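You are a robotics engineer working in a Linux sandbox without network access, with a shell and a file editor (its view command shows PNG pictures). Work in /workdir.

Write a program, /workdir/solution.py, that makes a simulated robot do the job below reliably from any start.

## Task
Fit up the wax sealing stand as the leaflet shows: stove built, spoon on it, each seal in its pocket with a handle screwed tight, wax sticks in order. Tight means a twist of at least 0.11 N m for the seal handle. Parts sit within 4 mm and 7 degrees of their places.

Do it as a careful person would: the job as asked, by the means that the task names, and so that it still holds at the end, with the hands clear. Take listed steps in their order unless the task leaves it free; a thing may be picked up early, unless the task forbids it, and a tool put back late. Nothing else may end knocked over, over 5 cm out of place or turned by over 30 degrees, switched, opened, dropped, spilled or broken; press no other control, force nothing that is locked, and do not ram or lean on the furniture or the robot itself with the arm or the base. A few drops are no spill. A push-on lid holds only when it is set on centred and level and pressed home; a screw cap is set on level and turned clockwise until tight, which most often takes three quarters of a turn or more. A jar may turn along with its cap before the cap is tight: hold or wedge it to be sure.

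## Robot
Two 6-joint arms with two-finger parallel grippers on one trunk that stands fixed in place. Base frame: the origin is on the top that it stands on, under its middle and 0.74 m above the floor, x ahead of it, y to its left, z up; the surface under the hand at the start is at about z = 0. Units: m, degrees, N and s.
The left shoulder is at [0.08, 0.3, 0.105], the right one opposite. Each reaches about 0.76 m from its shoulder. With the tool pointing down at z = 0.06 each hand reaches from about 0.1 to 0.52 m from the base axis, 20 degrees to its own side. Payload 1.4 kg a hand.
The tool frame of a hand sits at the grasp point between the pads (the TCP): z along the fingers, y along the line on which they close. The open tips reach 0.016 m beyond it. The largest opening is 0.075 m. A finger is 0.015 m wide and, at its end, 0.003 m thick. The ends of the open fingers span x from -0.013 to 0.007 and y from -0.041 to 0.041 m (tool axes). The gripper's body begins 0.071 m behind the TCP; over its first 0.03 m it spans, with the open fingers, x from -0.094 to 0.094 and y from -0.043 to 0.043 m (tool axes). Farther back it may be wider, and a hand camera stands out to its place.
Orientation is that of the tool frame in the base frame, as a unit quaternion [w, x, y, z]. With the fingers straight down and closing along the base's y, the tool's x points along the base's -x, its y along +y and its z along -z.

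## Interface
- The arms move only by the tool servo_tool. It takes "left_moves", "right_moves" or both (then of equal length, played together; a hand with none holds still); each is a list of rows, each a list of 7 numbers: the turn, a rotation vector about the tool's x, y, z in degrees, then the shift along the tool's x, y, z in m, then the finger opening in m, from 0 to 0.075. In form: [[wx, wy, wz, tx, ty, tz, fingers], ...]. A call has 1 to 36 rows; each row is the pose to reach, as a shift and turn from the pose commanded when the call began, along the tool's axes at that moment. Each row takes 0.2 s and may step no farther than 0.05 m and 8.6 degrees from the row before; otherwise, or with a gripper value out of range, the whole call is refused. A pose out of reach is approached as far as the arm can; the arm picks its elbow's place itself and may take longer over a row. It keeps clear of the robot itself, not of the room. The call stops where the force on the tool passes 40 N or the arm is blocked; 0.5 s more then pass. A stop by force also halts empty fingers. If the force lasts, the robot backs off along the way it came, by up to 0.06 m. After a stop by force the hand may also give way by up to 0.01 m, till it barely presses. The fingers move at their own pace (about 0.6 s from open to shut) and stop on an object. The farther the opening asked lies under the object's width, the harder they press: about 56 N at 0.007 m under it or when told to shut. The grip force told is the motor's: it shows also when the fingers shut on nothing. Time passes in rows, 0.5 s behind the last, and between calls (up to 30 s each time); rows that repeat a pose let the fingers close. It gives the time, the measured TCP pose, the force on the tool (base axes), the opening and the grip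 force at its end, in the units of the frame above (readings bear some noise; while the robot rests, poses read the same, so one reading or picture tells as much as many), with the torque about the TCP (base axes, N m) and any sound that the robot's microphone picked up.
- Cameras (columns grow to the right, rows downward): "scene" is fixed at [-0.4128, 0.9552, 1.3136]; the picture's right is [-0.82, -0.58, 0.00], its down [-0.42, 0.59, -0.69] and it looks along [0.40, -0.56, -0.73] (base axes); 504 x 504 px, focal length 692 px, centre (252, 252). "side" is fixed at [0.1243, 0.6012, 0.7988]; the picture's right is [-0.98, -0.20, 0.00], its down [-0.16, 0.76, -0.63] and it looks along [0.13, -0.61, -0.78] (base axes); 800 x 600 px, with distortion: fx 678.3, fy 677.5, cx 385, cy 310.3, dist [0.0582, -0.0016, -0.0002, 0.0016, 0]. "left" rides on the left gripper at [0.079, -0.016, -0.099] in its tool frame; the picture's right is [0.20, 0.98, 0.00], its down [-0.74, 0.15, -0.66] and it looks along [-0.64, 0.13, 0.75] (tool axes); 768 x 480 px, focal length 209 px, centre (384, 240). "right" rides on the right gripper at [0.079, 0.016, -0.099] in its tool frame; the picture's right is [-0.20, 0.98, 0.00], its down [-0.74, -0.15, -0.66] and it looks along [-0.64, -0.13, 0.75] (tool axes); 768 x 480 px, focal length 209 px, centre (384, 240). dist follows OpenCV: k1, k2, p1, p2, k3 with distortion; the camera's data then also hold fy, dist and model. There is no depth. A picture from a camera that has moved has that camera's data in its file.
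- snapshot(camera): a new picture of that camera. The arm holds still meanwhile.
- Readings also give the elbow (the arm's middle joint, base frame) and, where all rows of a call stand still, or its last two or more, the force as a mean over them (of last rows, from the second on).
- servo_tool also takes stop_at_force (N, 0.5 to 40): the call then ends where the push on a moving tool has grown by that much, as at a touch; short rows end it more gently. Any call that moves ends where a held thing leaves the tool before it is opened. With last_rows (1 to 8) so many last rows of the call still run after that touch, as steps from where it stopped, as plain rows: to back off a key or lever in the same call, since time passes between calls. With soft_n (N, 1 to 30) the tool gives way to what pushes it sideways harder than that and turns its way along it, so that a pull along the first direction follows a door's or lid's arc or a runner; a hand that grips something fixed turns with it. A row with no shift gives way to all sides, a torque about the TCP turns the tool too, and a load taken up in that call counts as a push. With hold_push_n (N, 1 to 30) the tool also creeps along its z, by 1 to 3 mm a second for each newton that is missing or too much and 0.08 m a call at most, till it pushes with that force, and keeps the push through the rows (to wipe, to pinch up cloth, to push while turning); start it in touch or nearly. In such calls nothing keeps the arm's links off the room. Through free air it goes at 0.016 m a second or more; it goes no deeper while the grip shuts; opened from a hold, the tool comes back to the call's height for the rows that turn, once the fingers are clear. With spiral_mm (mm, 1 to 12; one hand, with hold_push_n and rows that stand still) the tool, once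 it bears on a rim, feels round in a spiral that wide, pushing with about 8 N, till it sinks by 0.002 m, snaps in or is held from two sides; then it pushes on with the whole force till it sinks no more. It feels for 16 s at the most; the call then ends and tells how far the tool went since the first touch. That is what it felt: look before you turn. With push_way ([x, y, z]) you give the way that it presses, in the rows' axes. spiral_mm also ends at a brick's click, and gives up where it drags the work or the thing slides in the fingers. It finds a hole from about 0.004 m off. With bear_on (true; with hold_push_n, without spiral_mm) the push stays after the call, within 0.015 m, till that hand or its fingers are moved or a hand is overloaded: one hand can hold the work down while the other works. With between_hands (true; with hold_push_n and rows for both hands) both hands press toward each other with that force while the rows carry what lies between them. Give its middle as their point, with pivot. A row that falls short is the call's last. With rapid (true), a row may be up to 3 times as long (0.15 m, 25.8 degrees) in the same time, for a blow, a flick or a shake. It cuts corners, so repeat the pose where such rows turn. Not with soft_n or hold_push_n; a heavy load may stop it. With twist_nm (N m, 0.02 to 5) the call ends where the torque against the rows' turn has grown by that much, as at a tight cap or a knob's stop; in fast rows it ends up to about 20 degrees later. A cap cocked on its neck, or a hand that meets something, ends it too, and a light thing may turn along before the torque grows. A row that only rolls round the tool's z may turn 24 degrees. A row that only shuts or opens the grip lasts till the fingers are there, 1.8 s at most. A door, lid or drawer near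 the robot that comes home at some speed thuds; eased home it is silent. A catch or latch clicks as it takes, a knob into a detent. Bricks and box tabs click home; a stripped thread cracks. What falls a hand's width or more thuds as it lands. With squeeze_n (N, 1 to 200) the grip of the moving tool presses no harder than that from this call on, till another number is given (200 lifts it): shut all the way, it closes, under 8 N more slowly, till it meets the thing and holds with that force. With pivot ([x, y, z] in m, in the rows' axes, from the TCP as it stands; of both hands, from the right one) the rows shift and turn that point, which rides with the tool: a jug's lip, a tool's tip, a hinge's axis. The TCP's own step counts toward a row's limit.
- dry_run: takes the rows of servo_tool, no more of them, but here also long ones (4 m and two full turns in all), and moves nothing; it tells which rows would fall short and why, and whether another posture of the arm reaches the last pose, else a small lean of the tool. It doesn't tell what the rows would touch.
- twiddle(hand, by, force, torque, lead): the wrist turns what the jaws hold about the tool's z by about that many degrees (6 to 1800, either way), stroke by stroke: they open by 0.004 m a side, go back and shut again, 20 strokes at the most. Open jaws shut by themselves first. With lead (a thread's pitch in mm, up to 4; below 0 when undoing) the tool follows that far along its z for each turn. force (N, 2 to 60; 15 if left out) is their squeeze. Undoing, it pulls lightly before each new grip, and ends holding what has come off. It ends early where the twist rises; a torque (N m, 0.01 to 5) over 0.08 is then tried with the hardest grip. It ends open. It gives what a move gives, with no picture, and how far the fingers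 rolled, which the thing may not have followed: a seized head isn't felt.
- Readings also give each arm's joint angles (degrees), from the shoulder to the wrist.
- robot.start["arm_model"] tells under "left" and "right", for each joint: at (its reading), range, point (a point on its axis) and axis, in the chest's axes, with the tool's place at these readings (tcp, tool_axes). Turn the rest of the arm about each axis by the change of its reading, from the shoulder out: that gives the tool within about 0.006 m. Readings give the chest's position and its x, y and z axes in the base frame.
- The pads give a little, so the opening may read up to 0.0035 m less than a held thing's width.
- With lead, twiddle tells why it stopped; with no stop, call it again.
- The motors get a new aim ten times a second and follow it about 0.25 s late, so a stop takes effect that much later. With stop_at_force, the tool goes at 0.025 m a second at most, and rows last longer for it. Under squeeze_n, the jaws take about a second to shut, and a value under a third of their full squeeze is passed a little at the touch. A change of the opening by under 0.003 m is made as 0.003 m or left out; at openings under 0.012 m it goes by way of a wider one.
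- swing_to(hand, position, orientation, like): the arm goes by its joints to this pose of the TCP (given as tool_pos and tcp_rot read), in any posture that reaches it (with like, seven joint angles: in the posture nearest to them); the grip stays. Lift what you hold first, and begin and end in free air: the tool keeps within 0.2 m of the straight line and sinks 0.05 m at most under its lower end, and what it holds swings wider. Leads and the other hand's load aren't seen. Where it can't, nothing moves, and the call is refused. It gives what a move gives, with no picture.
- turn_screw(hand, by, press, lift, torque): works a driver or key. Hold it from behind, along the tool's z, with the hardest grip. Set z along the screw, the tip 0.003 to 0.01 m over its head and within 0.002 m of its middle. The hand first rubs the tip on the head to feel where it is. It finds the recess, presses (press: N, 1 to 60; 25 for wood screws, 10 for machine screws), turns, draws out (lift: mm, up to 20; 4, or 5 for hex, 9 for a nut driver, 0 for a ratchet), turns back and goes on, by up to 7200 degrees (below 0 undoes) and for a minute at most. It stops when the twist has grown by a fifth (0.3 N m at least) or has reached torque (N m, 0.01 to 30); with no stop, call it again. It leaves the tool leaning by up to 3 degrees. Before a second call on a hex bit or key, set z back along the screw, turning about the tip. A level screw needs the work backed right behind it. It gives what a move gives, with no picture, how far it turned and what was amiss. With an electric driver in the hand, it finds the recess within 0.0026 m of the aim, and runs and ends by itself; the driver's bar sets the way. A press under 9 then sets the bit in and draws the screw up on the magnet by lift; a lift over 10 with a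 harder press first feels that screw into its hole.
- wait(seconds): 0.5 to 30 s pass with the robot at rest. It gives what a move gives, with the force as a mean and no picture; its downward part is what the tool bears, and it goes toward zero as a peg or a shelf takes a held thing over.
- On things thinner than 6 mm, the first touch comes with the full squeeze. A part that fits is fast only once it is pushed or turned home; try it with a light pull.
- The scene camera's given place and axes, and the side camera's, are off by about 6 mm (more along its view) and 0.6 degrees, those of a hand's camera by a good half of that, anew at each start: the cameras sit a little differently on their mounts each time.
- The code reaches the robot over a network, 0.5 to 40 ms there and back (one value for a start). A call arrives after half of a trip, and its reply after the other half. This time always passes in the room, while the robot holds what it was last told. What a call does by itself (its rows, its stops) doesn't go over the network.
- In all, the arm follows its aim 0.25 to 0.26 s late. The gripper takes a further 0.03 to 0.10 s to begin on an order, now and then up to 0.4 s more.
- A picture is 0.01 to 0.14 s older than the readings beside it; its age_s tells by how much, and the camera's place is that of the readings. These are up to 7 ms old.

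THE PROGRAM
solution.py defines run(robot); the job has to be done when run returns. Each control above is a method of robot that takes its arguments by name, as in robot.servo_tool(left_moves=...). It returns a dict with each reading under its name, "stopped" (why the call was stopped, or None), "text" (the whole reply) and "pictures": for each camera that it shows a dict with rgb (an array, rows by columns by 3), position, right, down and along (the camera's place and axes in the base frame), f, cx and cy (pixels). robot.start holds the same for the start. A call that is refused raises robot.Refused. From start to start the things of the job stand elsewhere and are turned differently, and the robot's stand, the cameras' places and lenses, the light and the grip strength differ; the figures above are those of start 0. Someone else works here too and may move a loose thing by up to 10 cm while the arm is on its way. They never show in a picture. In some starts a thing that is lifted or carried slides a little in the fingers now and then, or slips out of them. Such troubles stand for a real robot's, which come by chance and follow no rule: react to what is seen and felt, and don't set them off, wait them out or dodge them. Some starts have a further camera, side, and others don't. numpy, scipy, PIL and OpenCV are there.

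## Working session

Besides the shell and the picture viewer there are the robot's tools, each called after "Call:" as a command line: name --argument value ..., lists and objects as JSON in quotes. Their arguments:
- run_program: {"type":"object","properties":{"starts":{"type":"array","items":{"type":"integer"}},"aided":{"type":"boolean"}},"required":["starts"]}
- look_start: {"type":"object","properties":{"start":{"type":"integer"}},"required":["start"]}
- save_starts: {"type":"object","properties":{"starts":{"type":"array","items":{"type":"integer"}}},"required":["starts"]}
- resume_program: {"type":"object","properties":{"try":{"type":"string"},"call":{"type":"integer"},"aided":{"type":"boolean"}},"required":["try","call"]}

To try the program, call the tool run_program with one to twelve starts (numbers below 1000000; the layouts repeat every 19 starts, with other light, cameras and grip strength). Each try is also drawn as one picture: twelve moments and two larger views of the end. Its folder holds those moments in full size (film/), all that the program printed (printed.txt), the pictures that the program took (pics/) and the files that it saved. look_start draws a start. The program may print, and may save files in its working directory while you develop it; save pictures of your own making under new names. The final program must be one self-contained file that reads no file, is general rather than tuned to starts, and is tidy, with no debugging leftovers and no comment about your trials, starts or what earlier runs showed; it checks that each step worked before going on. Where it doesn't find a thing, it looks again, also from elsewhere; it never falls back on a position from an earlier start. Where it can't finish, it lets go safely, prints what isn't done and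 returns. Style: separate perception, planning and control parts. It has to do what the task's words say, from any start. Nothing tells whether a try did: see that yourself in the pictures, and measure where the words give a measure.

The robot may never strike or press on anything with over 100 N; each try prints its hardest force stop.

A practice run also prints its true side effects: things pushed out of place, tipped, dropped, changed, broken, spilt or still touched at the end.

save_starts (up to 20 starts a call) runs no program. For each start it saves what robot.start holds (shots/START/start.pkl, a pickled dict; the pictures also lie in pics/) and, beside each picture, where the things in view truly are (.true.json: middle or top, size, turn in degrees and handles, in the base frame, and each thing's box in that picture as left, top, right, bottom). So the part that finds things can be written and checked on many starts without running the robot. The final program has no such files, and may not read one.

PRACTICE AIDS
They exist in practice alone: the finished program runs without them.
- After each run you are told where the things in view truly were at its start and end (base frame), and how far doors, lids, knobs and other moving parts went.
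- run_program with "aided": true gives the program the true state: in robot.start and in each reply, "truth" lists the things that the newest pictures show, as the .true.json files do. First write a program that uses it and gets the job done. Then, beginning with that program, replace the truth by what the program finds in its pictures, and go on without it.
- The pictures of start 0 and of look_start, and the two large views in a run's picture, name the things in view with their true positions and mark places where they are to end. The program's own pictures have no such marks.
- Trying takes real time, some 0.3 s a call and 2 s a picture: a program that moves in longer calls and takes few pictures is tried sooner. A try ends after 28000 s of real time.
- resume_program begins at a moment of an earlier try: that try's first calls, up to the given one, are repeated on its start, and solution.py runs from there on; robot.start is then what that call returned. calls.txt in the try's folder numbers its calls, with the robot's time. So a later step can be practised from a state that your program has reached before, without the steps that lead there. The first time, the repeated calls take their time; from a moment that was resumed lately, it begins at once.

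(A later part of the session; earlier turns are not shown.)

View /workdir/runs/029_start2022/film.png

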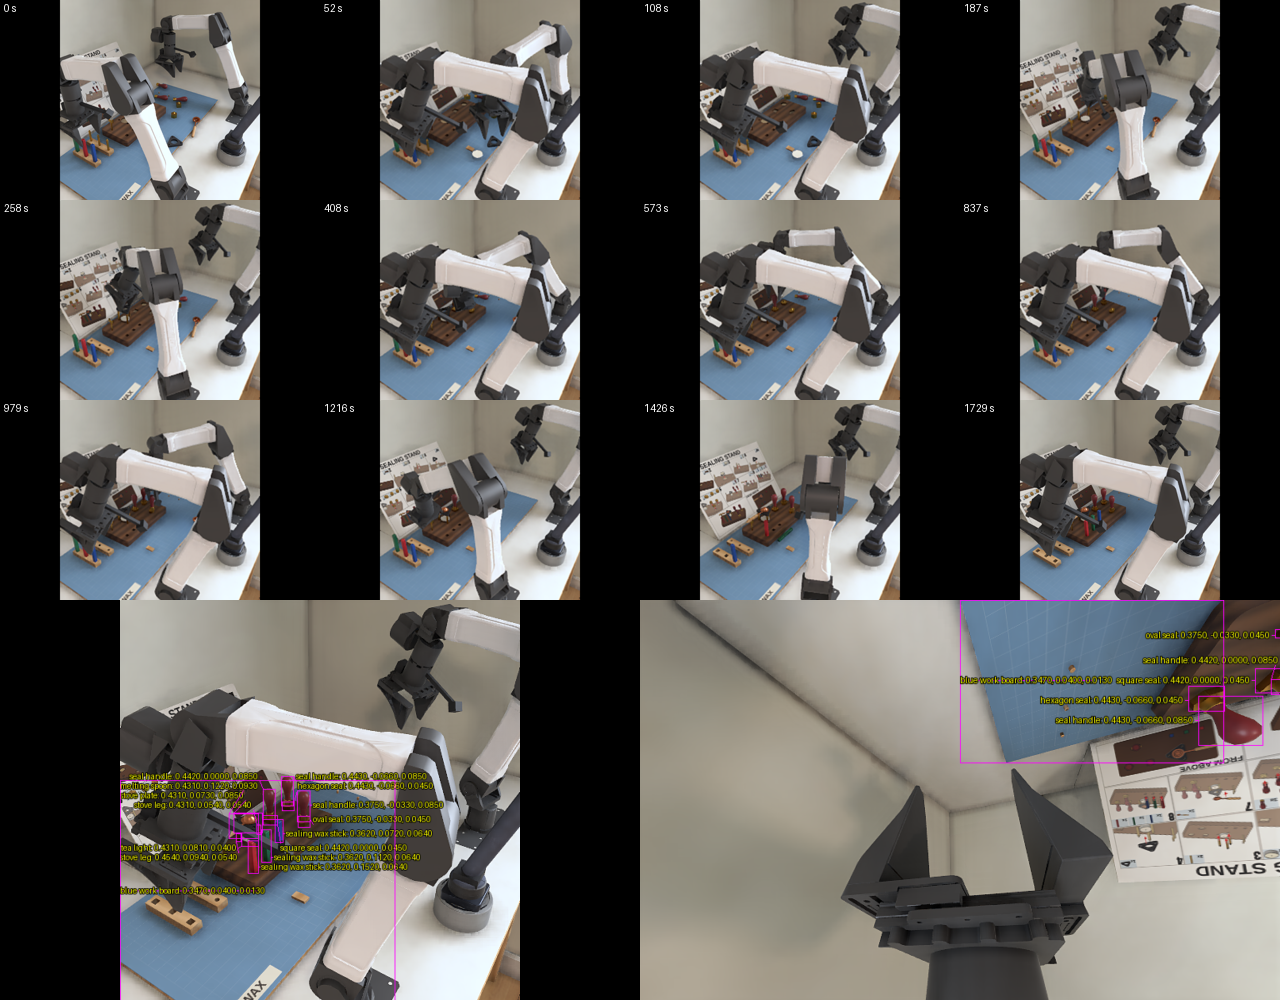

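```bash
cd /workdir && ls runs/029_start2022/pics/*.png | sed 's/.*\///' | sort -n | tr '\n' ' ' | tail -c 2600; echo; awk '$2>1080 && $2<1260' runs/029_start2022/calls.txt | tr '\n' ';'; cat runs/029_start2022/pics/983_left.json; cat > tmp/sheet.py <<'E'
import sys,glob,cv2,numpy as np
run=sys.argv[1];a,b=int(sys.argv[2]),int(sys.argv[3]);st=int(sys.argv[4]) if len(sys.argv)>4 else 1
F=sorted(glob.glob(f'/workdir/runs/{run}/pics/*.png'),key=lambda f:int(f.split('/')[-1].split('_')[0]))
F=[f for f in F if a<=int(f.split('/')[-1].split('_')[0])<=b][::st][:20]
ims=[]
for f in F:
    im=cv2.resize(cv2.imread(f)[:330,130:640],(340,220),interpolation=cv2.INTER_AREA);cv2.putText(im,f.split('/')[-1][:-4],(3,14),0,.5,(0,255,255),1);ims.append(im)
while len(ims)%4: ims.append(0*ims[0])
cv2.imwrite('/workdir/tmp/v.png',np.vstack([np.hstack(ims[i:i+4]) for i in range(0,len(ims),4)]))
E
./py tmp/sheet.py 029_start2022 945 990
```

```text
395_right.png 397_right.png 400_right.png 403_right.png 405_right.png 407_right.png 409_right.png 412_right.png 414_right.png 416_right.png 419_right.png 421_right.png 423_right.png 426_right.png 429_right.png 431_right.png 433_right.png 435_right.png 438_right.png 440_right.png 443_right.png 445_right.png 450_right.png 455_right.png 461_right.png 466_right.png 472_right.png 477_right.png 482_right.png 488_right.png 493_right.png 497_right.png 500_right.png 503_right.png 505_right.png 508_right.png 510_right.png 512_right.png 515_right.png 518_right.png 520_right.png 522_right.png 524_right.png 527_right.png 529_right.png 531_right.png 533_right.png 539_right.png 544_right.png 549_right.png 555_right.png 560_right.png 565_right.png 571_right.png 576_right.png 581_right.png 585_right.png 587_right.png 592_left.png 595_left.png 598_left.png 601_left.png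 604_left.png 609_left.png 617_left.png 620_left.png 622_left.png 625_left.png 628_left.png 631_left.png 634_left.png 639_left.png 644_left.png 650_left.png 653_left.png 656_left.png 658_left.png 660_left.png 664_left.png 667_left.png 670_left.png 673_left.png 676_left.png 681_left.png 685_left.png 687_left.png 689_left.png 691_left.png 693_left.png 695_left.png 699_left.png 701_left.png 703_left.png 705_left.png 707_left.png 710_left.png 712_left.png 714_left.png 716_left.png 718_left.png 721_left.png 723_left.png 725_left.png 727_left.png 729_left.png 731_left.png 733_left.png 736_left.png 741_left.png 743_left.png 746_left.png 748_left.png 750_left.png 752_left.png 756_right.png 758_right.png 760_right.png 762_right.png 768_right.png 770_right.png 774_left.png 777_left.png 779_left.png 781_left.png 783_left.png 787_left.png 789_left.png 797_left.png 799_left.png 801_left.png 803_left.png 805_left.png 807_left.png 809_left.png 813_left.png 815_left.png 824_left.png 826_left.png 828_left.png 830_left.png 833_left.png 835_left.png 837_left.png 840_left.png 842_left.png 844_left.png 846_left.png 849_left.png 852_right.png 857_left.png 859_left.png 861_left.png 863_left.png 866_left.png 868_left.png 870_left.png 872_left.png 874_left.png 876_left.png 878_left.png 881_left.png 883_left.png 885_left.png 888_left.png 890_left.png 892_left.png 894_left.png 909_left.png 911_left.png 913_left.png 915_left.png 917_left.png 919_left.png 922_left.png 928_left.png 930_left.png 932_left.png 937_left.png 940_left.png 943_left.png 946_left.png 949_left.png 954_left.png 959_left.png 961_left.png 963_left.png 965_left.png 967_left.png 970_left.png 972_left.png 974_left.png 976_left.png 978_left.png 980_left.png 983_left.png 
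533 1081.2 s servo_tool;534 1081.2 s snapshot;535 1087.1 s servo_tool;536 1087.9 s dry_run;537 1094.6 s servo_tool;538 1094.7 s snapshot;539 1094.7 s dry_run;540 1096.3 s servo_tool;541 1096.3 s snapshot;542 1096.4 s dry_run;543 1097.9 s servo_tool;544 1098.0 s snapshot;545 1098.1 s dry_run;546 1099.6 s servo_tool;547 1099.6 s snapshot;548 1099.8 s dry_run;549 1101.3 s servo_tool;550 1101.3 s snapshot;551 1101.5 s dry_run;552 1102.4 s servo_tool;553 1102.4 s dry_run;554 1104.6 s servo_tool;555 1104.6 s snapshot;556 1105.4 s dry_run;557 1107.5 s servo_tool;558 1108.2 s servo_tool;559 1109.2 s servo_tool;560 1111.3 s servo_tool;561 1111.7 s dry_run;562 1114.4 s servo_tool;563 1114.5 s snapshot;564 1114.8 s dry_run;565 1118.3 s servo_tool;566 1118.4 s snapshot;567 1122.2 s servo_tool;568 1122.2 s snapshot;569 1122.4 s dry_run;570 1125.2 s servo_tool;571 1125.2 s snapshot;572 1131.3 s dry_run;573 1134.6 s servo_tool;574 1134.7 s snapshot;575 1134.7 s dry_run;576 1136.5 s servo_tool;577 1136.5 s snapshot;578 1136.6 s dry_run;579 1138.2 s servo_tool;580 1138.2 s snapshot;581 1138.3 s dry_run;582 1139.2 s servo_tool;583 1139.2 s dry_run;584 1141.4 s servo_tool;585 1141.4 s snapshot;586 1142.0 s dry_run;587 1149.8 s servo_tool;588 1149.8 s dry_run;589 1150.5 s servo_tool;590 1150.6 s snapshot;591 1150.8 s dry_run;592 1153.4 s servo_tool;593 1153.4 s dry_run;594 1154.3 s servo_tool;595 1154.4 s snapshot;596 1154.5 s dry_run;597 1156.6 s servo_tool;598 1156.6 s snapshot;599 1157.1 s dry_run;600 1159.8 s servo_tool;601 1159.8 s snapshot;602 1162.8 s servo_tool;603 1162.8 s snapshot;604 1165.7 s servo_tool;605 1165.8 s snapshot;606 1176.0 s servo_tool;607 1176.0 s dry_run;608 1179.0 s servo_tool;609 1179.0 s snapshot;610 1179.1 s dry_run;611 1180.6 s servo_tool;612 1180.7 s snapshot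;613 1180.8 s dry_run;614 1182.3 s servo_tool;615 1182.3 s snapshot;616 1182.4 s dry_run;617 1184.0 s servo_tool;618 1184.0 s snapshot;619 1184.1 s dry_run;620 1185.6 s servo_tool;621 1185.7 s snapshot;622 1185.8 s dry_run;623 1186.7 s servo_tool;624 1186.8 s dry_run;625 1188.9 s servo_tool;626 1188.9 s snapshot;627 1190.1 s dry_run;628 1197.8 s servo_tool;629 1204.6 s servo_tool;630 1204.6 s snapshot;631 1206.5 s servo_tool;632 1206.5 s snapshot;633 1208.1 s servo_tool;634 1208.1 s snapshot;635 1209.7 s servo_tool;636 1209.8 s snapshot;637 1212.4 s servo_tool;638 1212.4 s snapshot;639 1214.0 s servo_tool;640 1214.0 s snapshot;641 1215.6 s servo_tool;642 1216.6 s servo_tool;643 1216.6 s snapshot;644 1218.8 s servo_tool;645 1218.8 s snapshot;646 1224.4 s servo_tool;647 1224.4 s snapshot;648 1226.0 s servo_tool;649 1226.0 s snapshot;650 1227.6 s servo_tool;651 1227.7 s snapshot;652 1229.2 s servo_tool;653 1231.4 s servo_tool;654 1231.4 s snapshot;655 1235.4 s servo_tool;656 1235.4 s snapshot;657 1237.3 s servo_tool;658 1237.4 s snapshot;659 1242.4 s servo_tool;660 1242.4 s snapshot;661 1244.4 s servo_tool;662 1244.4 s snapshot;663 1246.0 s servo_tool;664 1247.0 s servo_tool;665 1247.0 s snapshot;666 1249.2 s servo_tool;667 1249.2 s snapshot;668 1253.0 s servo_tool;669 1253.0 s snapshot;670 1254.6 s servo_tool;671 1254.6 s snapshot;672 1256.2 s servo_tool;673 1256.2 s snapshot;674 1257.8 s servo_tool;675 1257.8 s snapshot;676 1259.5 s servo_tool;677 1259.5 s snapshot;{"position": [0.3982, 0.075, 0.247], "right": [0.6822, -0.6716, 0.2894], "down": [-0.6498, -0.3752, 0.6611], "along": [-0.3353, -0.6389, -0.6923], "f": 208.7, "cx": 384.0, "cy": 240.0, "age_s": 0.114}
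```

View /workdir/tmp/v.png

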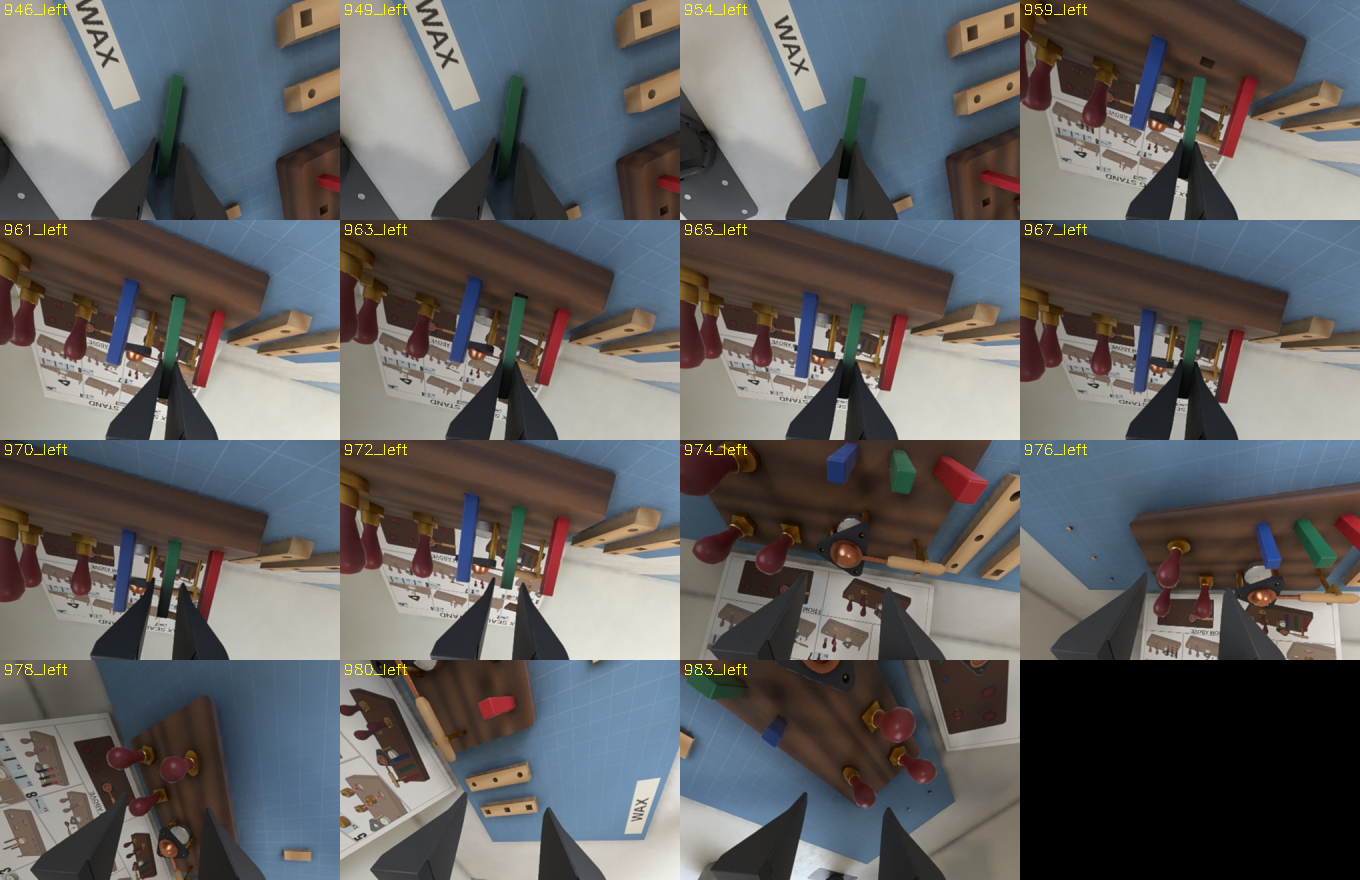

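```bash
cd /workdir && ./py tmp/sheet.py 029_start2022 587 660 && cp tmp/v.png tmp/v1.png && cat > tmp/z.py <<'E'
import cv2,numpy as np,glob
def z(f,x,y,s=110): 
    im=cv2.imread(f);return cv2.resize(im[max(y-s//2,0):max(y-s//2,0)+s,x-s:x+s],(660,330),interpolation=cv2.INTER_CUBIC)
d='/workdir/runs/029_start2022/pics/'
cv2.imwrite('/workdir/tmp/v.png',np.vstack([np.hstack([z(d+'974_left.png',430,170),z(d+'976_left.png',540,230,80)]),np.hstack([z(d+'959_left.png',370,170,70),z(d+'978_left.png',390,280,80)])]))
E
./py tmp/z.py
```

```text
(no output)
```

View /workdir/tmp/v1.png

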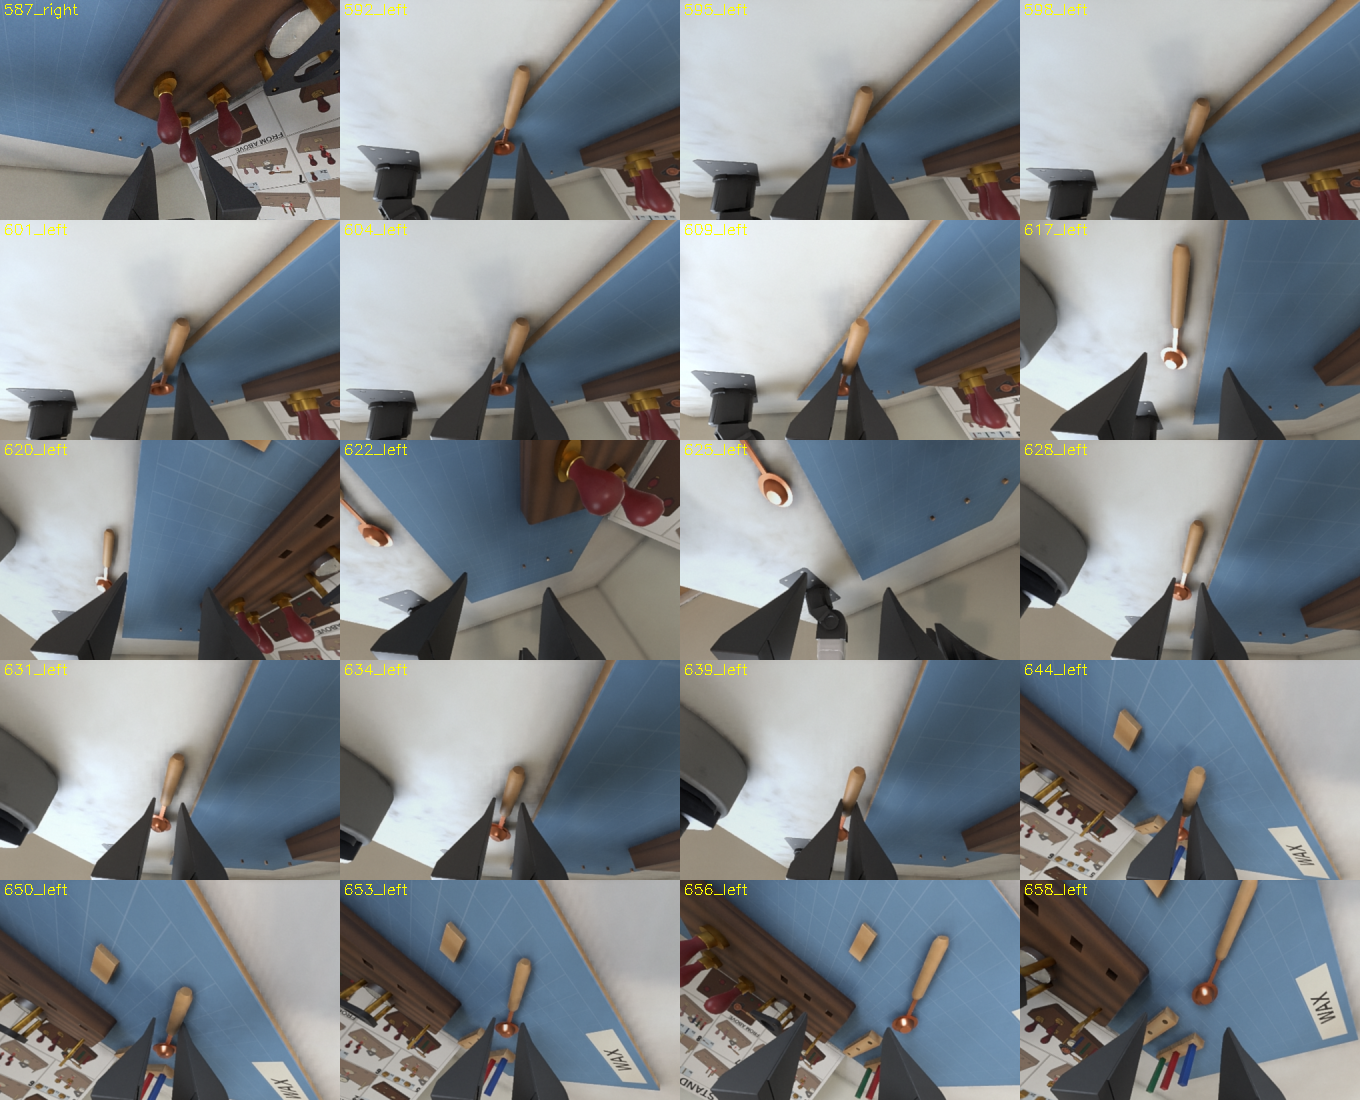

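View /workdir/tmp/v.png

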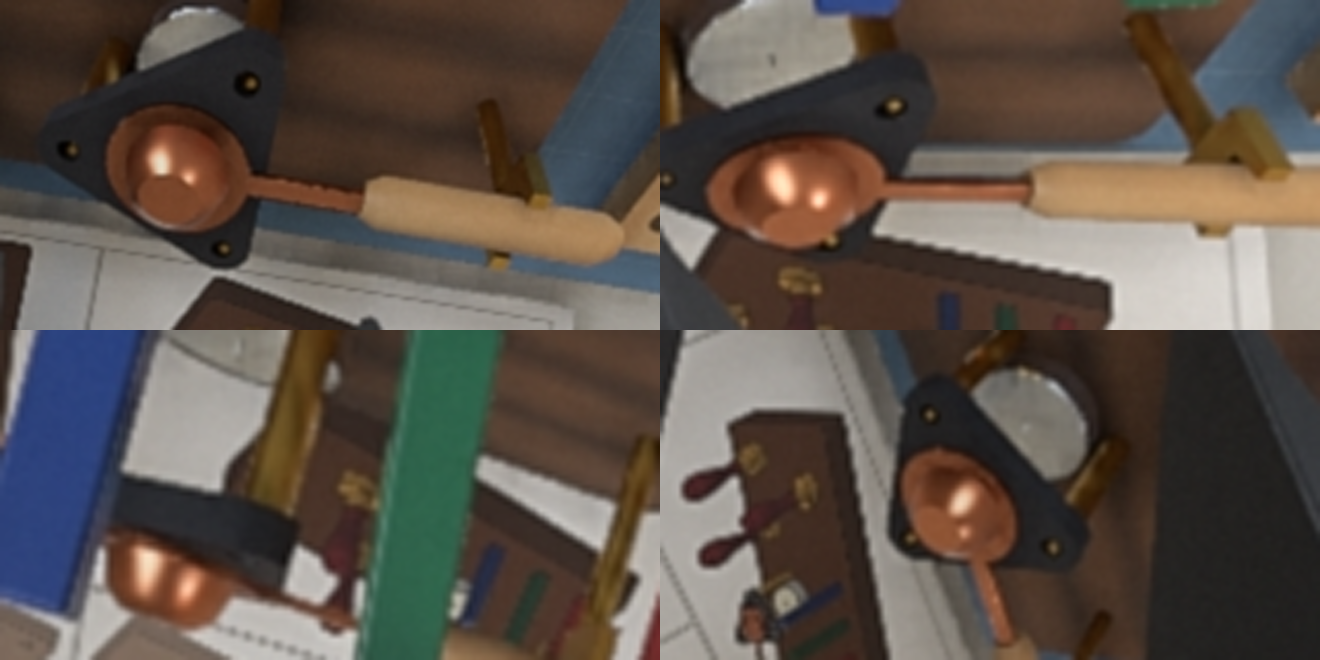

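```bash
cd /workdir && ./py tmp/sheet.py 029_start2013 400 560 3; ls runs/029_start2013/pics/*.png | sed 's/.*\///;s/.png//;s/_left/l/;s/_right/r/' | sort -n | tr '\n' ' ' | tail -c 1000
```

```text
197r 199r 201r 204r 207r 209r 211r 213r 216r 218r 221r 223r 225r 227r 229r 232r 234r 236r 239r 241r 244r 246r 248r 250r 252r 256r 258r 260r 262r 264r 267r 269r 272r 274r 276r 279r 281r 283r 286r 288r 291r 293r 295r 297r 303r 309r 314r 320r 325r 331r 337r 342r 348r 353r 359r 363r 366r 369r 371r 373r 376r 379r 384l 389r 391r 393r 397r 399r 401r 403r 405r 407r 409r 411r 414r 416r 418r 420r 422r 425r 427r 429r 431r 434r 438l 441r 443r 445r 447r 449r 452r 454r 457r 459r 461r 463r 468r 473r 479r 484r 489r 495r 500r 506r 511r 515r 517r 520r 523r 525r 528r 531r 535r 539l 542l 545l 548l 551l 556l 561l 564l 567l 570l 572l 574l 577l 579l 581l 583l 586l 589l 591l 593l 595l 597l 599l 602l 604l 606l 608l 610l 612l 616l 618l 620l 622l 624l 627l 629l 631l 633l 635l 638l 640l 642l 644l 646l 649l 651l 653l 655l 657l 661l 663l 665l 667l 669l 672l 674l 676l 678l 681l 685r 687r 690r 693r 696r 700r 702r 705r 708r 711r 713r 715r 717r 719r 723l 726r 730r 733r 736r 739r 743r 745r 747r 749r 751r 753r 755r 758l 
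```

View /workdir/tmp/v.png

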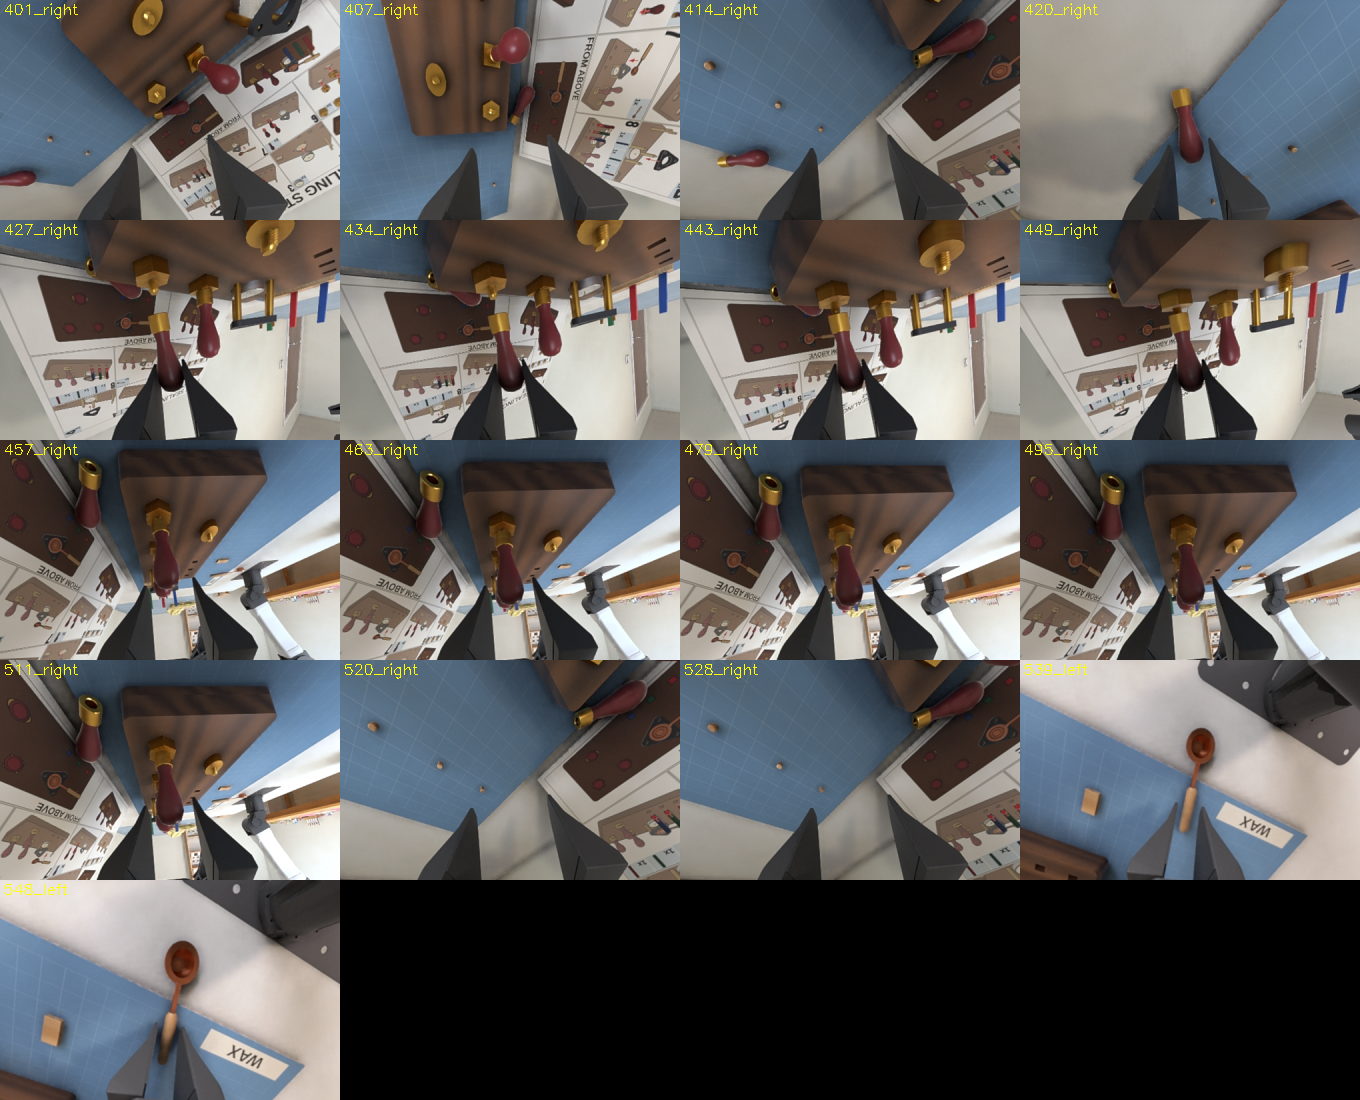

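```bash
cd /workdir && cat > tmp/z.py <<'E'
import cv2,numpy as np,glob
d='/workdir/runs/029_start2013/pics/'
ims=[]
for n in ['373_right','376_right','379_right','384_left','389_right','391_right','393_right','397_right','399_right']:
    im=cv2.imread(d+n+'.png');im=cv2.resize(im[20:320,220:560] if 'right' in n else im[20:320,220:560],(453,400),interpolation=cv2.INTER_CUBIC);cv2.putText(im,n,(3,14),0,.5,(0,255,255),1);ims.append(im)
cv2.imwrite('/workdir/tmp/v.png',np.vstack([np.hstack(ims[i:i+3]) for i in range(0,9,3)]))
E
./py tmp/z.py; awk '$1>325 && $1<385' runs/029_start2013/calls.txt | tr '\n' ';' | sed 's/servo_tool/sv/g;s/snapshot/P/g;s/dry_run/d/g'
```

```text
326 570.2 s d;327 576.7 s sv;328 576.7 s P;329 578.3 s sv;330 578.3 s P;331 579.9 s sv;332 579.9 s P;333 580.9 s sv;334 583.0 s sv;335 583.0 s P;336 590.2 s sv;337 590.2 s P;338 591.1 s d;339 598.8 s sv;340 598.8 s d;341 599.9 s sv;342 599.9 s P;343 600.5 s d;344 608.2 s sv;345 609.5 s sv;346 612.3 s sv;347 612.3 s P;348 617.3 s sv;349 617.3 s P;350 618.8 s sv;351 618.8 s P;352 620.4 s sv;353 621.3 s sv;354 621.3 s P;355 623.5 s sv;356 623.5 s P;357 627.8 s sv;358 627.8 s P;359 630.7 s sv;360 630.7 s P;361 633.8 s sv;362 633.8 s P;363 637.9 s sv;364 637.9 s P;365 649.9 s sv;366 649.9 s P;367 652.9 s sv;368 652.9 s P;369 656.1 s sv;370 656.1 s P;371 659.8 s sv;372 659.8 s P;373 667.0 s sv;374 667.0 s P;375 668.6 s sv;376 668.6 s P;377 670.2 s sv;378 670.2 s P;379 671.2 s sv;380 673.3 s sv;381 673.3 s P;382 679.0 s sv;383 679.0 s P;384 680.9 s sv;
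```

View /workdir/tmp/v.png

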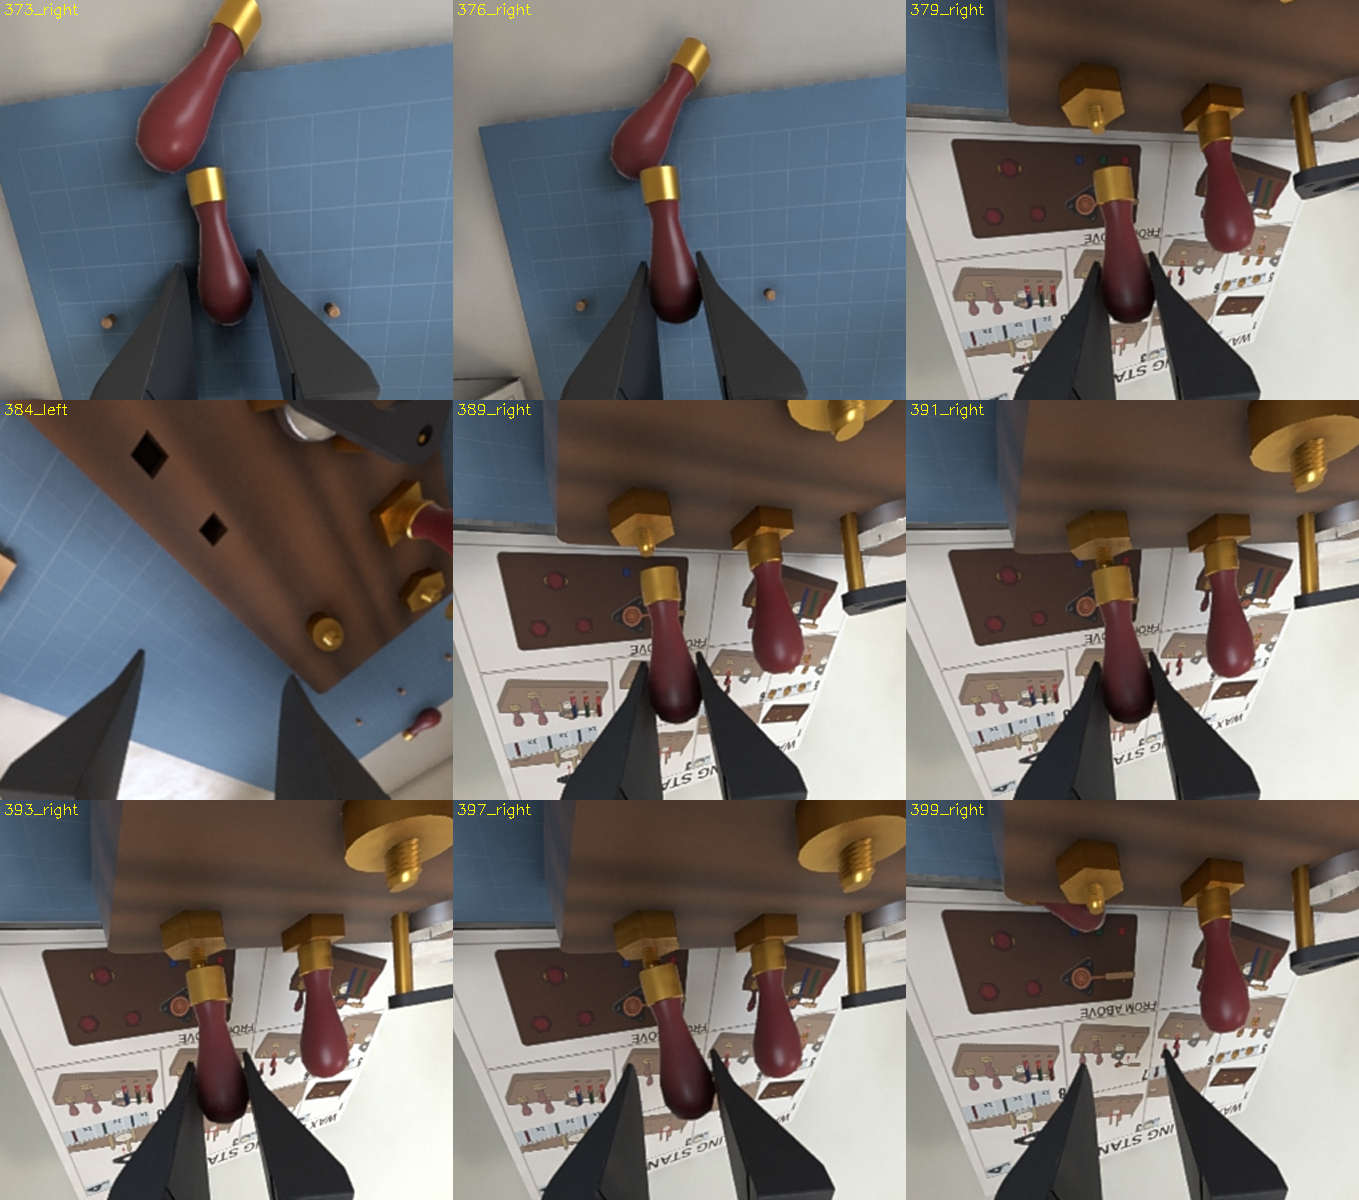

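```bash
cd /workdir && sed -n 1,125p src/20_picture.py; grep -n "def \|^class " src/20_picture.py | tail -22; sed -n 196,225p src/45_plan.py;  grep -n "def plan_side_views" -A22 src/45_plan.py
```

```text
# ====================================================================================================== perception

class Picture:
    """A hand camera's picture, with the camera's pose in the cell and in the tool."""

    def __init__(self, data, mount, opening):
        self.rgb = cv2.GaussianBlur(data['rgb'].astype(np.float32), (0, 0), 0.6)
        self.focal, self.centre = data['f'], np.array([data['cx'], data['cy']]) - 0.5
        self.size = np.array(self.rgb.shape[1::-1])
        self.mount, self.opening, self.pose = mount, opening, None
        self.brightness = np.log(self.rgb[..., 0] + self.rgb[..., 1] + 16)
        self.hand = np.zeros(self.rgb.shape[:2], np.uint8)
        for side, hull in itertools.product((-1, 1), FINGER_HULLS):
            self.fill(self.hand, self.project(on_finger(hull, side, opening), mount))
        self.fill(self.hand, self.project(BODY_HULL, mount))
        self.free = cv2.erode(1 - self.hand, np.ones((9, 9)))
        self.blueness = (self.rgb[..., 2] - self.rgb[..., 0]) / (self.rgb.mean(2) + 10)
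        self.blueness -= np.median(self.blueness[self.hand > 0])  # the hand is grey, so it shows the colour cast
        self.blue = self.blueness > 0.17

    @staticmethod
    def fill(mask, pixels):
        corners = np.clip(pixels * 16, -1e6, 1e6).round().astype(np.int32)
        cv2.fillConvexPoly(mask, cv2.convexHull(corners), 1, shift=4)

    def project(self, points, pose=None):
        pose = self.pose if pose is None else pose
        local = (points - pose[..., None, :3, 3]) @ pose[..., :3, :3]
        return self.focal * local[..., :2] / np.maximum(local[..., 2:], 1e-3) + self.centre

    def silhouette(self, bodies, pose=None):
        """The mask of the pixels that shapes at poses cover."""
        pose = self.pose if pose is None else pose
        mask = np.zeros_like(self.hand)
        for shape, place in bodies:
            for solid in shape.solids:
                corners = carry(place, solid.rings.reshape(-1, 3))
                if ((corners - pose[:3, 3]) @ pose[:3, 2]).max() > 0.01:
                    self.fill(mask, self.project(corners, pose))
        return mask

    def leave_out(self, hulls):
        """Take no notice of the pixels that some convex things cover."""
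        mask = np.zeros_like(self.hand)
        for hull in hulls:
            self.fill(mask, self.project(hull))
        self.free &= cv2.erode(1 - mask, np.ones((5, 5)))

    def patch(self, corners):
        """The mask of the pixels that a flat convex outline covers."""
        points, mask = along_edges(corners, 0.002)[0], np.zeros_like(self.hand)
        points = points[(points - self.pose[:3, 3]) @ self.pose[:3, 2] > 0.005]
        if len(points):
            self.fill(mask, self.project(points))
        return mask > 0

    @cached_property
    def tints(self):
        """Each pixel's colour class, and whether an edge runs there."""
        logs = np.log(self.rgb + 6)
        features = logs - logs[..., 1:2] * np.float32([1, 0, 1])
        board = self.patch(at_height(BOARD, BOARD_TOP)) & self.blue & (self.free > 0)
        features -= np.median(features[board] if board.any() else features[self.free > 0], 0)
        costs = [np.square((features - np.float32(mean)) / np.float32(spread)).sum(2)
                 + np.float32(2 * np.log(spread).sum()) for mean, spread in COLOURS.values()]
        tints = np.argmin(costs, 0)
        edges = cv2.morphologyEx(self.brightness, cv2.MORPH_GRADIENT, np.ones((3, 3))) > 0.12
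        return np.where(edges & (tints == TINT['white']), TINT['rim'], tints).astype(np.uint8), edges

    def sharpness(self, points):
        """How well the picture shows some points: most of them, near, and from above."""
        rays = points - self.pose[:3, 3]
        shown = self.within(self.free, self.project(points)) & ~STAND_SHAPE.solids[0].crosses(points, self.pose[:3, 3])
        steepness = np.sqrt(np.clip(-unit(rays)[:, 2], 0, 1)).mean()
        return shown.mean() ** 2 * steepness / np.linalg.norm(rays, axis=1).mean()

    def rays(self, pixels):
        return np.c_[(pixels - self.centre) / self.focal, np.ones(len(pixels))]

    def on_level(self, pixels, z):
        """Where the rays through pixels meet a level plane."""
        rays = self.rays(pixels) @ self.pose[:3, :3].T
        return self.pose[:3, 3] + rays * (z - self.pose[2, 3]) / np.minimum(rays[:, 2:], -1e-3)

    def within(self, mask, pixels):
        index = pixels.round().astype(int)
        inside = ((index > 4) & (index < self.size - 5)).all(1)
        inside[inside] = mask[index[inside, 1], index[inside, 0]] > 0
        return inside

    def shows(self, points, distance, poses=None):
        """Which points the camera sees from well above and within a distance, here or at each of other poses."""
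        poses = self.pose if poses is None else poses
        eyes = np.broadcast_to(poses[..., None, :3, 3], poses.shape[:-2] + points.shape)
        rays, pixels = points - eyes, self.project(points, poses)
        shown = (np.linalg.norm(rays, axis=-1) < distance) & (unit(rays)[..., 2] < -0.68)
        shown[shown] = self.within(cv2.erode(self.free, np.ones((31, 31)), borderValue=0), pixels[shown])
        if shown.any():
            shown[shown] = ~STAND_SHAPE.solids[0].crosses((eyes + rays)[shown], eyes[shown])
        return shown

    def edge_frames(self, points, directions, pose):
        """Pixels of edge points, the edges' directions in the picture, and pixels per metre along them."""
        pixels = self.project(points, pose)
        tangents = (self.project(points + 1e-4 * directions, pose) - pixels) / 1e-4
        return pixels, unit(tangents), np.linalg.norm(tangents, axis=1)

    def misfit(self, pose, points, seen, normals):
        """Pixel distances of points from their seen edges, and how a nudge of the camera changes them."""
        offsets = points - pose[:3, 3]
        local = offsets @ pose[:3, :3]
        plane = local[:, :2] / local[:, 2:]
        slope = np.c_[normals, -np.sum(normals * plane, 1)] * (self.focal / local[:, 2:]) @ pose[:3, :3].T
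        return np.sum((self.focal * plane + self.centre - seen) * normals, 1), -np.c_[slope, np.cross(offsets, slope)]


def sharpest(pictures, kind, pose):
    """The few pictures that show a part at a pose best."""
    return sorted(pictures, key=lambda picture: -picture.sharpness(carry(pose, kind.spots[:, :3])))[:4]


def normals_of(tangents):
    return np.c_[tangents[:, 1], -tangents[:, 0]]


102:    def edge_frames(self, points, directions, pose):
108:    def misfit(self, pose, points, seen, normals):
117:def sharpest(pictures, kind, pose):
122:def normals_of(tangents):
126:def profiles(image, pixels, tangents, across, along=(-0.8, 0.0, 0.8)):
135:def peaks(places, strengths):
143:def find_steps(image, pixels, tangents, reach, relative=True, grey=1.0):
155:def find_lines(image, pixels, tangents, reach, lengths):
164:def robust_weights(errors, reach):
169:def fit_mount(pictures, mount):
177:    def contrast(pose):
195:class Alignment:
202:    def __post_init__(self): self.counts = Alignment.last  # DEV
205:class Landmarks:
211:    def __init__(self):
226:    def doubt_stand(self, shift):
229:    def placed(self, stand):
232:    def match(self, picture, pose, stand, reach, bare, mat):
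262:    def align(self, picture, guess, covariance, step, reaches, masks):
282:    def locate(self, picture, guess, covariance, bodies):
304:    def search(picture, guess, spread):
312:        def agreement(step):
                plans.append((costs.min() + gripping(end) + 10 * length, (arm, strokes[costs.argmin()])))
    return min(plans, key=itemgetter(0))[1]


def plan_lead(arm, seat, target, relief):
    """The direction in which the held part is best slid into its seat."""
    leads = carry(frame(rotation=(arm.scene.stand @ seat.pose)[:3, :3]), spin(Z, rad(seat.leads))[:, :, 0])
    tools = np.array([feeling_pose(target, seat, lead, 0, 0, 1) for lead in leads]) @ inv(arm.load.pose)
    costs = rate(arm, np.stack([tools, shifted(tools, 0.012 * Z)]), arm.opening, relief).sum(0)
    return leads[np.argsort(costs)[:max(1, np.isfinite(costs).sum())]]


def feeling_pose(target, seat, lead, ahead, height, lean):
    """The part's pose at the mouth of its seat: ahead along the lead, at a height, and at a share of its tilt."""
    mouth = target[:3, 3] + (seat.depth + height) * Z + ahead * lead
    return frame(mouth, rot(np.cross(Z, lead) * seat.tilt * lean) @ target[:3, :3])


def camera_stations(arm):
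    """Tool poses all over an arm's side of the table."""
    grid = itertools.product(rad(np.arange(-90, 91, 15)), np.arange(0.12, 0.45, 0.06), (0.06, 0.1, 0.15),
                             rad(np.arange(-100, 101, 25)), rad([-15, 0, 15, 30]))
    azimuths, radii, heights, rolls, pitches = np.transpose(list(grid))
    places = np.c_[arm.calibration.state[:2] + radii[:, None] * spin(Z, azimuths)[:, :2, 0], heights]
    return tool_pose(places, azimuths, pitches) @ frame(rotation=spin(Z, rolls))


def plan_side_views(arm, holder, relief):
    """Tool poses from which an arm sees the part in the holder's hand along the closing line, the best first."""
    kind = holder.load.part.kind
223:def plan_side_views(arm, holder, relief):
224-    """Tool poses from which an arm sees the part in the holder's hand along the closing line, the best first."""
225-    kind = holder.load.part.kind
226-    tools, middle = camera_stations(arm), carry(holder.held, kind.middle / 2)
227-    eyes, pixels = carry(tools, arm.mount[:3, 3]), arm.blank.project(middle[None], tools @ arm.mount)[:, 0]
228-    balls = HAND_BALLS[HAND_BALLS[:, 3] > 0.01]
229-    hidden = (off_line(carry(holder.tool, balls[:, :3]), middle, eyes[:, None]) < balls[:, 3] + 0.01).any(1)
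230-    merits = np.abs(unit(eyes - middle) @ holder.tool[:3, 1]) / np.linalg.norm(eyes - middle, axis=1)
231-    in_view = arm.blank.within(cv2.erode(arm.blank.free, np.ones((91, 91)), borderValue=0), pixels)
232-    # Seen edge-on, a roll one way looks like a roll the other way.
233-    edge_on = (kind.roller is not None) & (unit(eyes - middle) @ holder.held[:3, 2] < 0.3)
234-    usable = (merits > 1.5) & ~hidden & ~edge_on & in_view
235-    tools, eyes, merits = tools[usable], eyes[usable], merits[usable]
236-    for shape, place in holder.scene.screens(holder.held, [holder.load.part]):
237-        feet = np.broadcast_to((inv(place) @ holder.held)[:3, 3], eyes.shape)
238-        merits[shape.crosses(feet, carry(inv(place), eyes))] /= 3
239-    merits -= 0.5 * rate(arm, tools, FULL_OPENING, relief, 0.025)
240-    merits[~(arm.kinematics.elbow_room(arm.calibration.joints_for(tools)[0]) > 0.02)] = -np.inf
241-    return tools[np.argsort(-merits)[:np.isfinite(merits).sum()]]
242-
243-
244-class Lookouts:
245-    """The tool poses from which the arms can take pictures, and which of some points each would show."""
```

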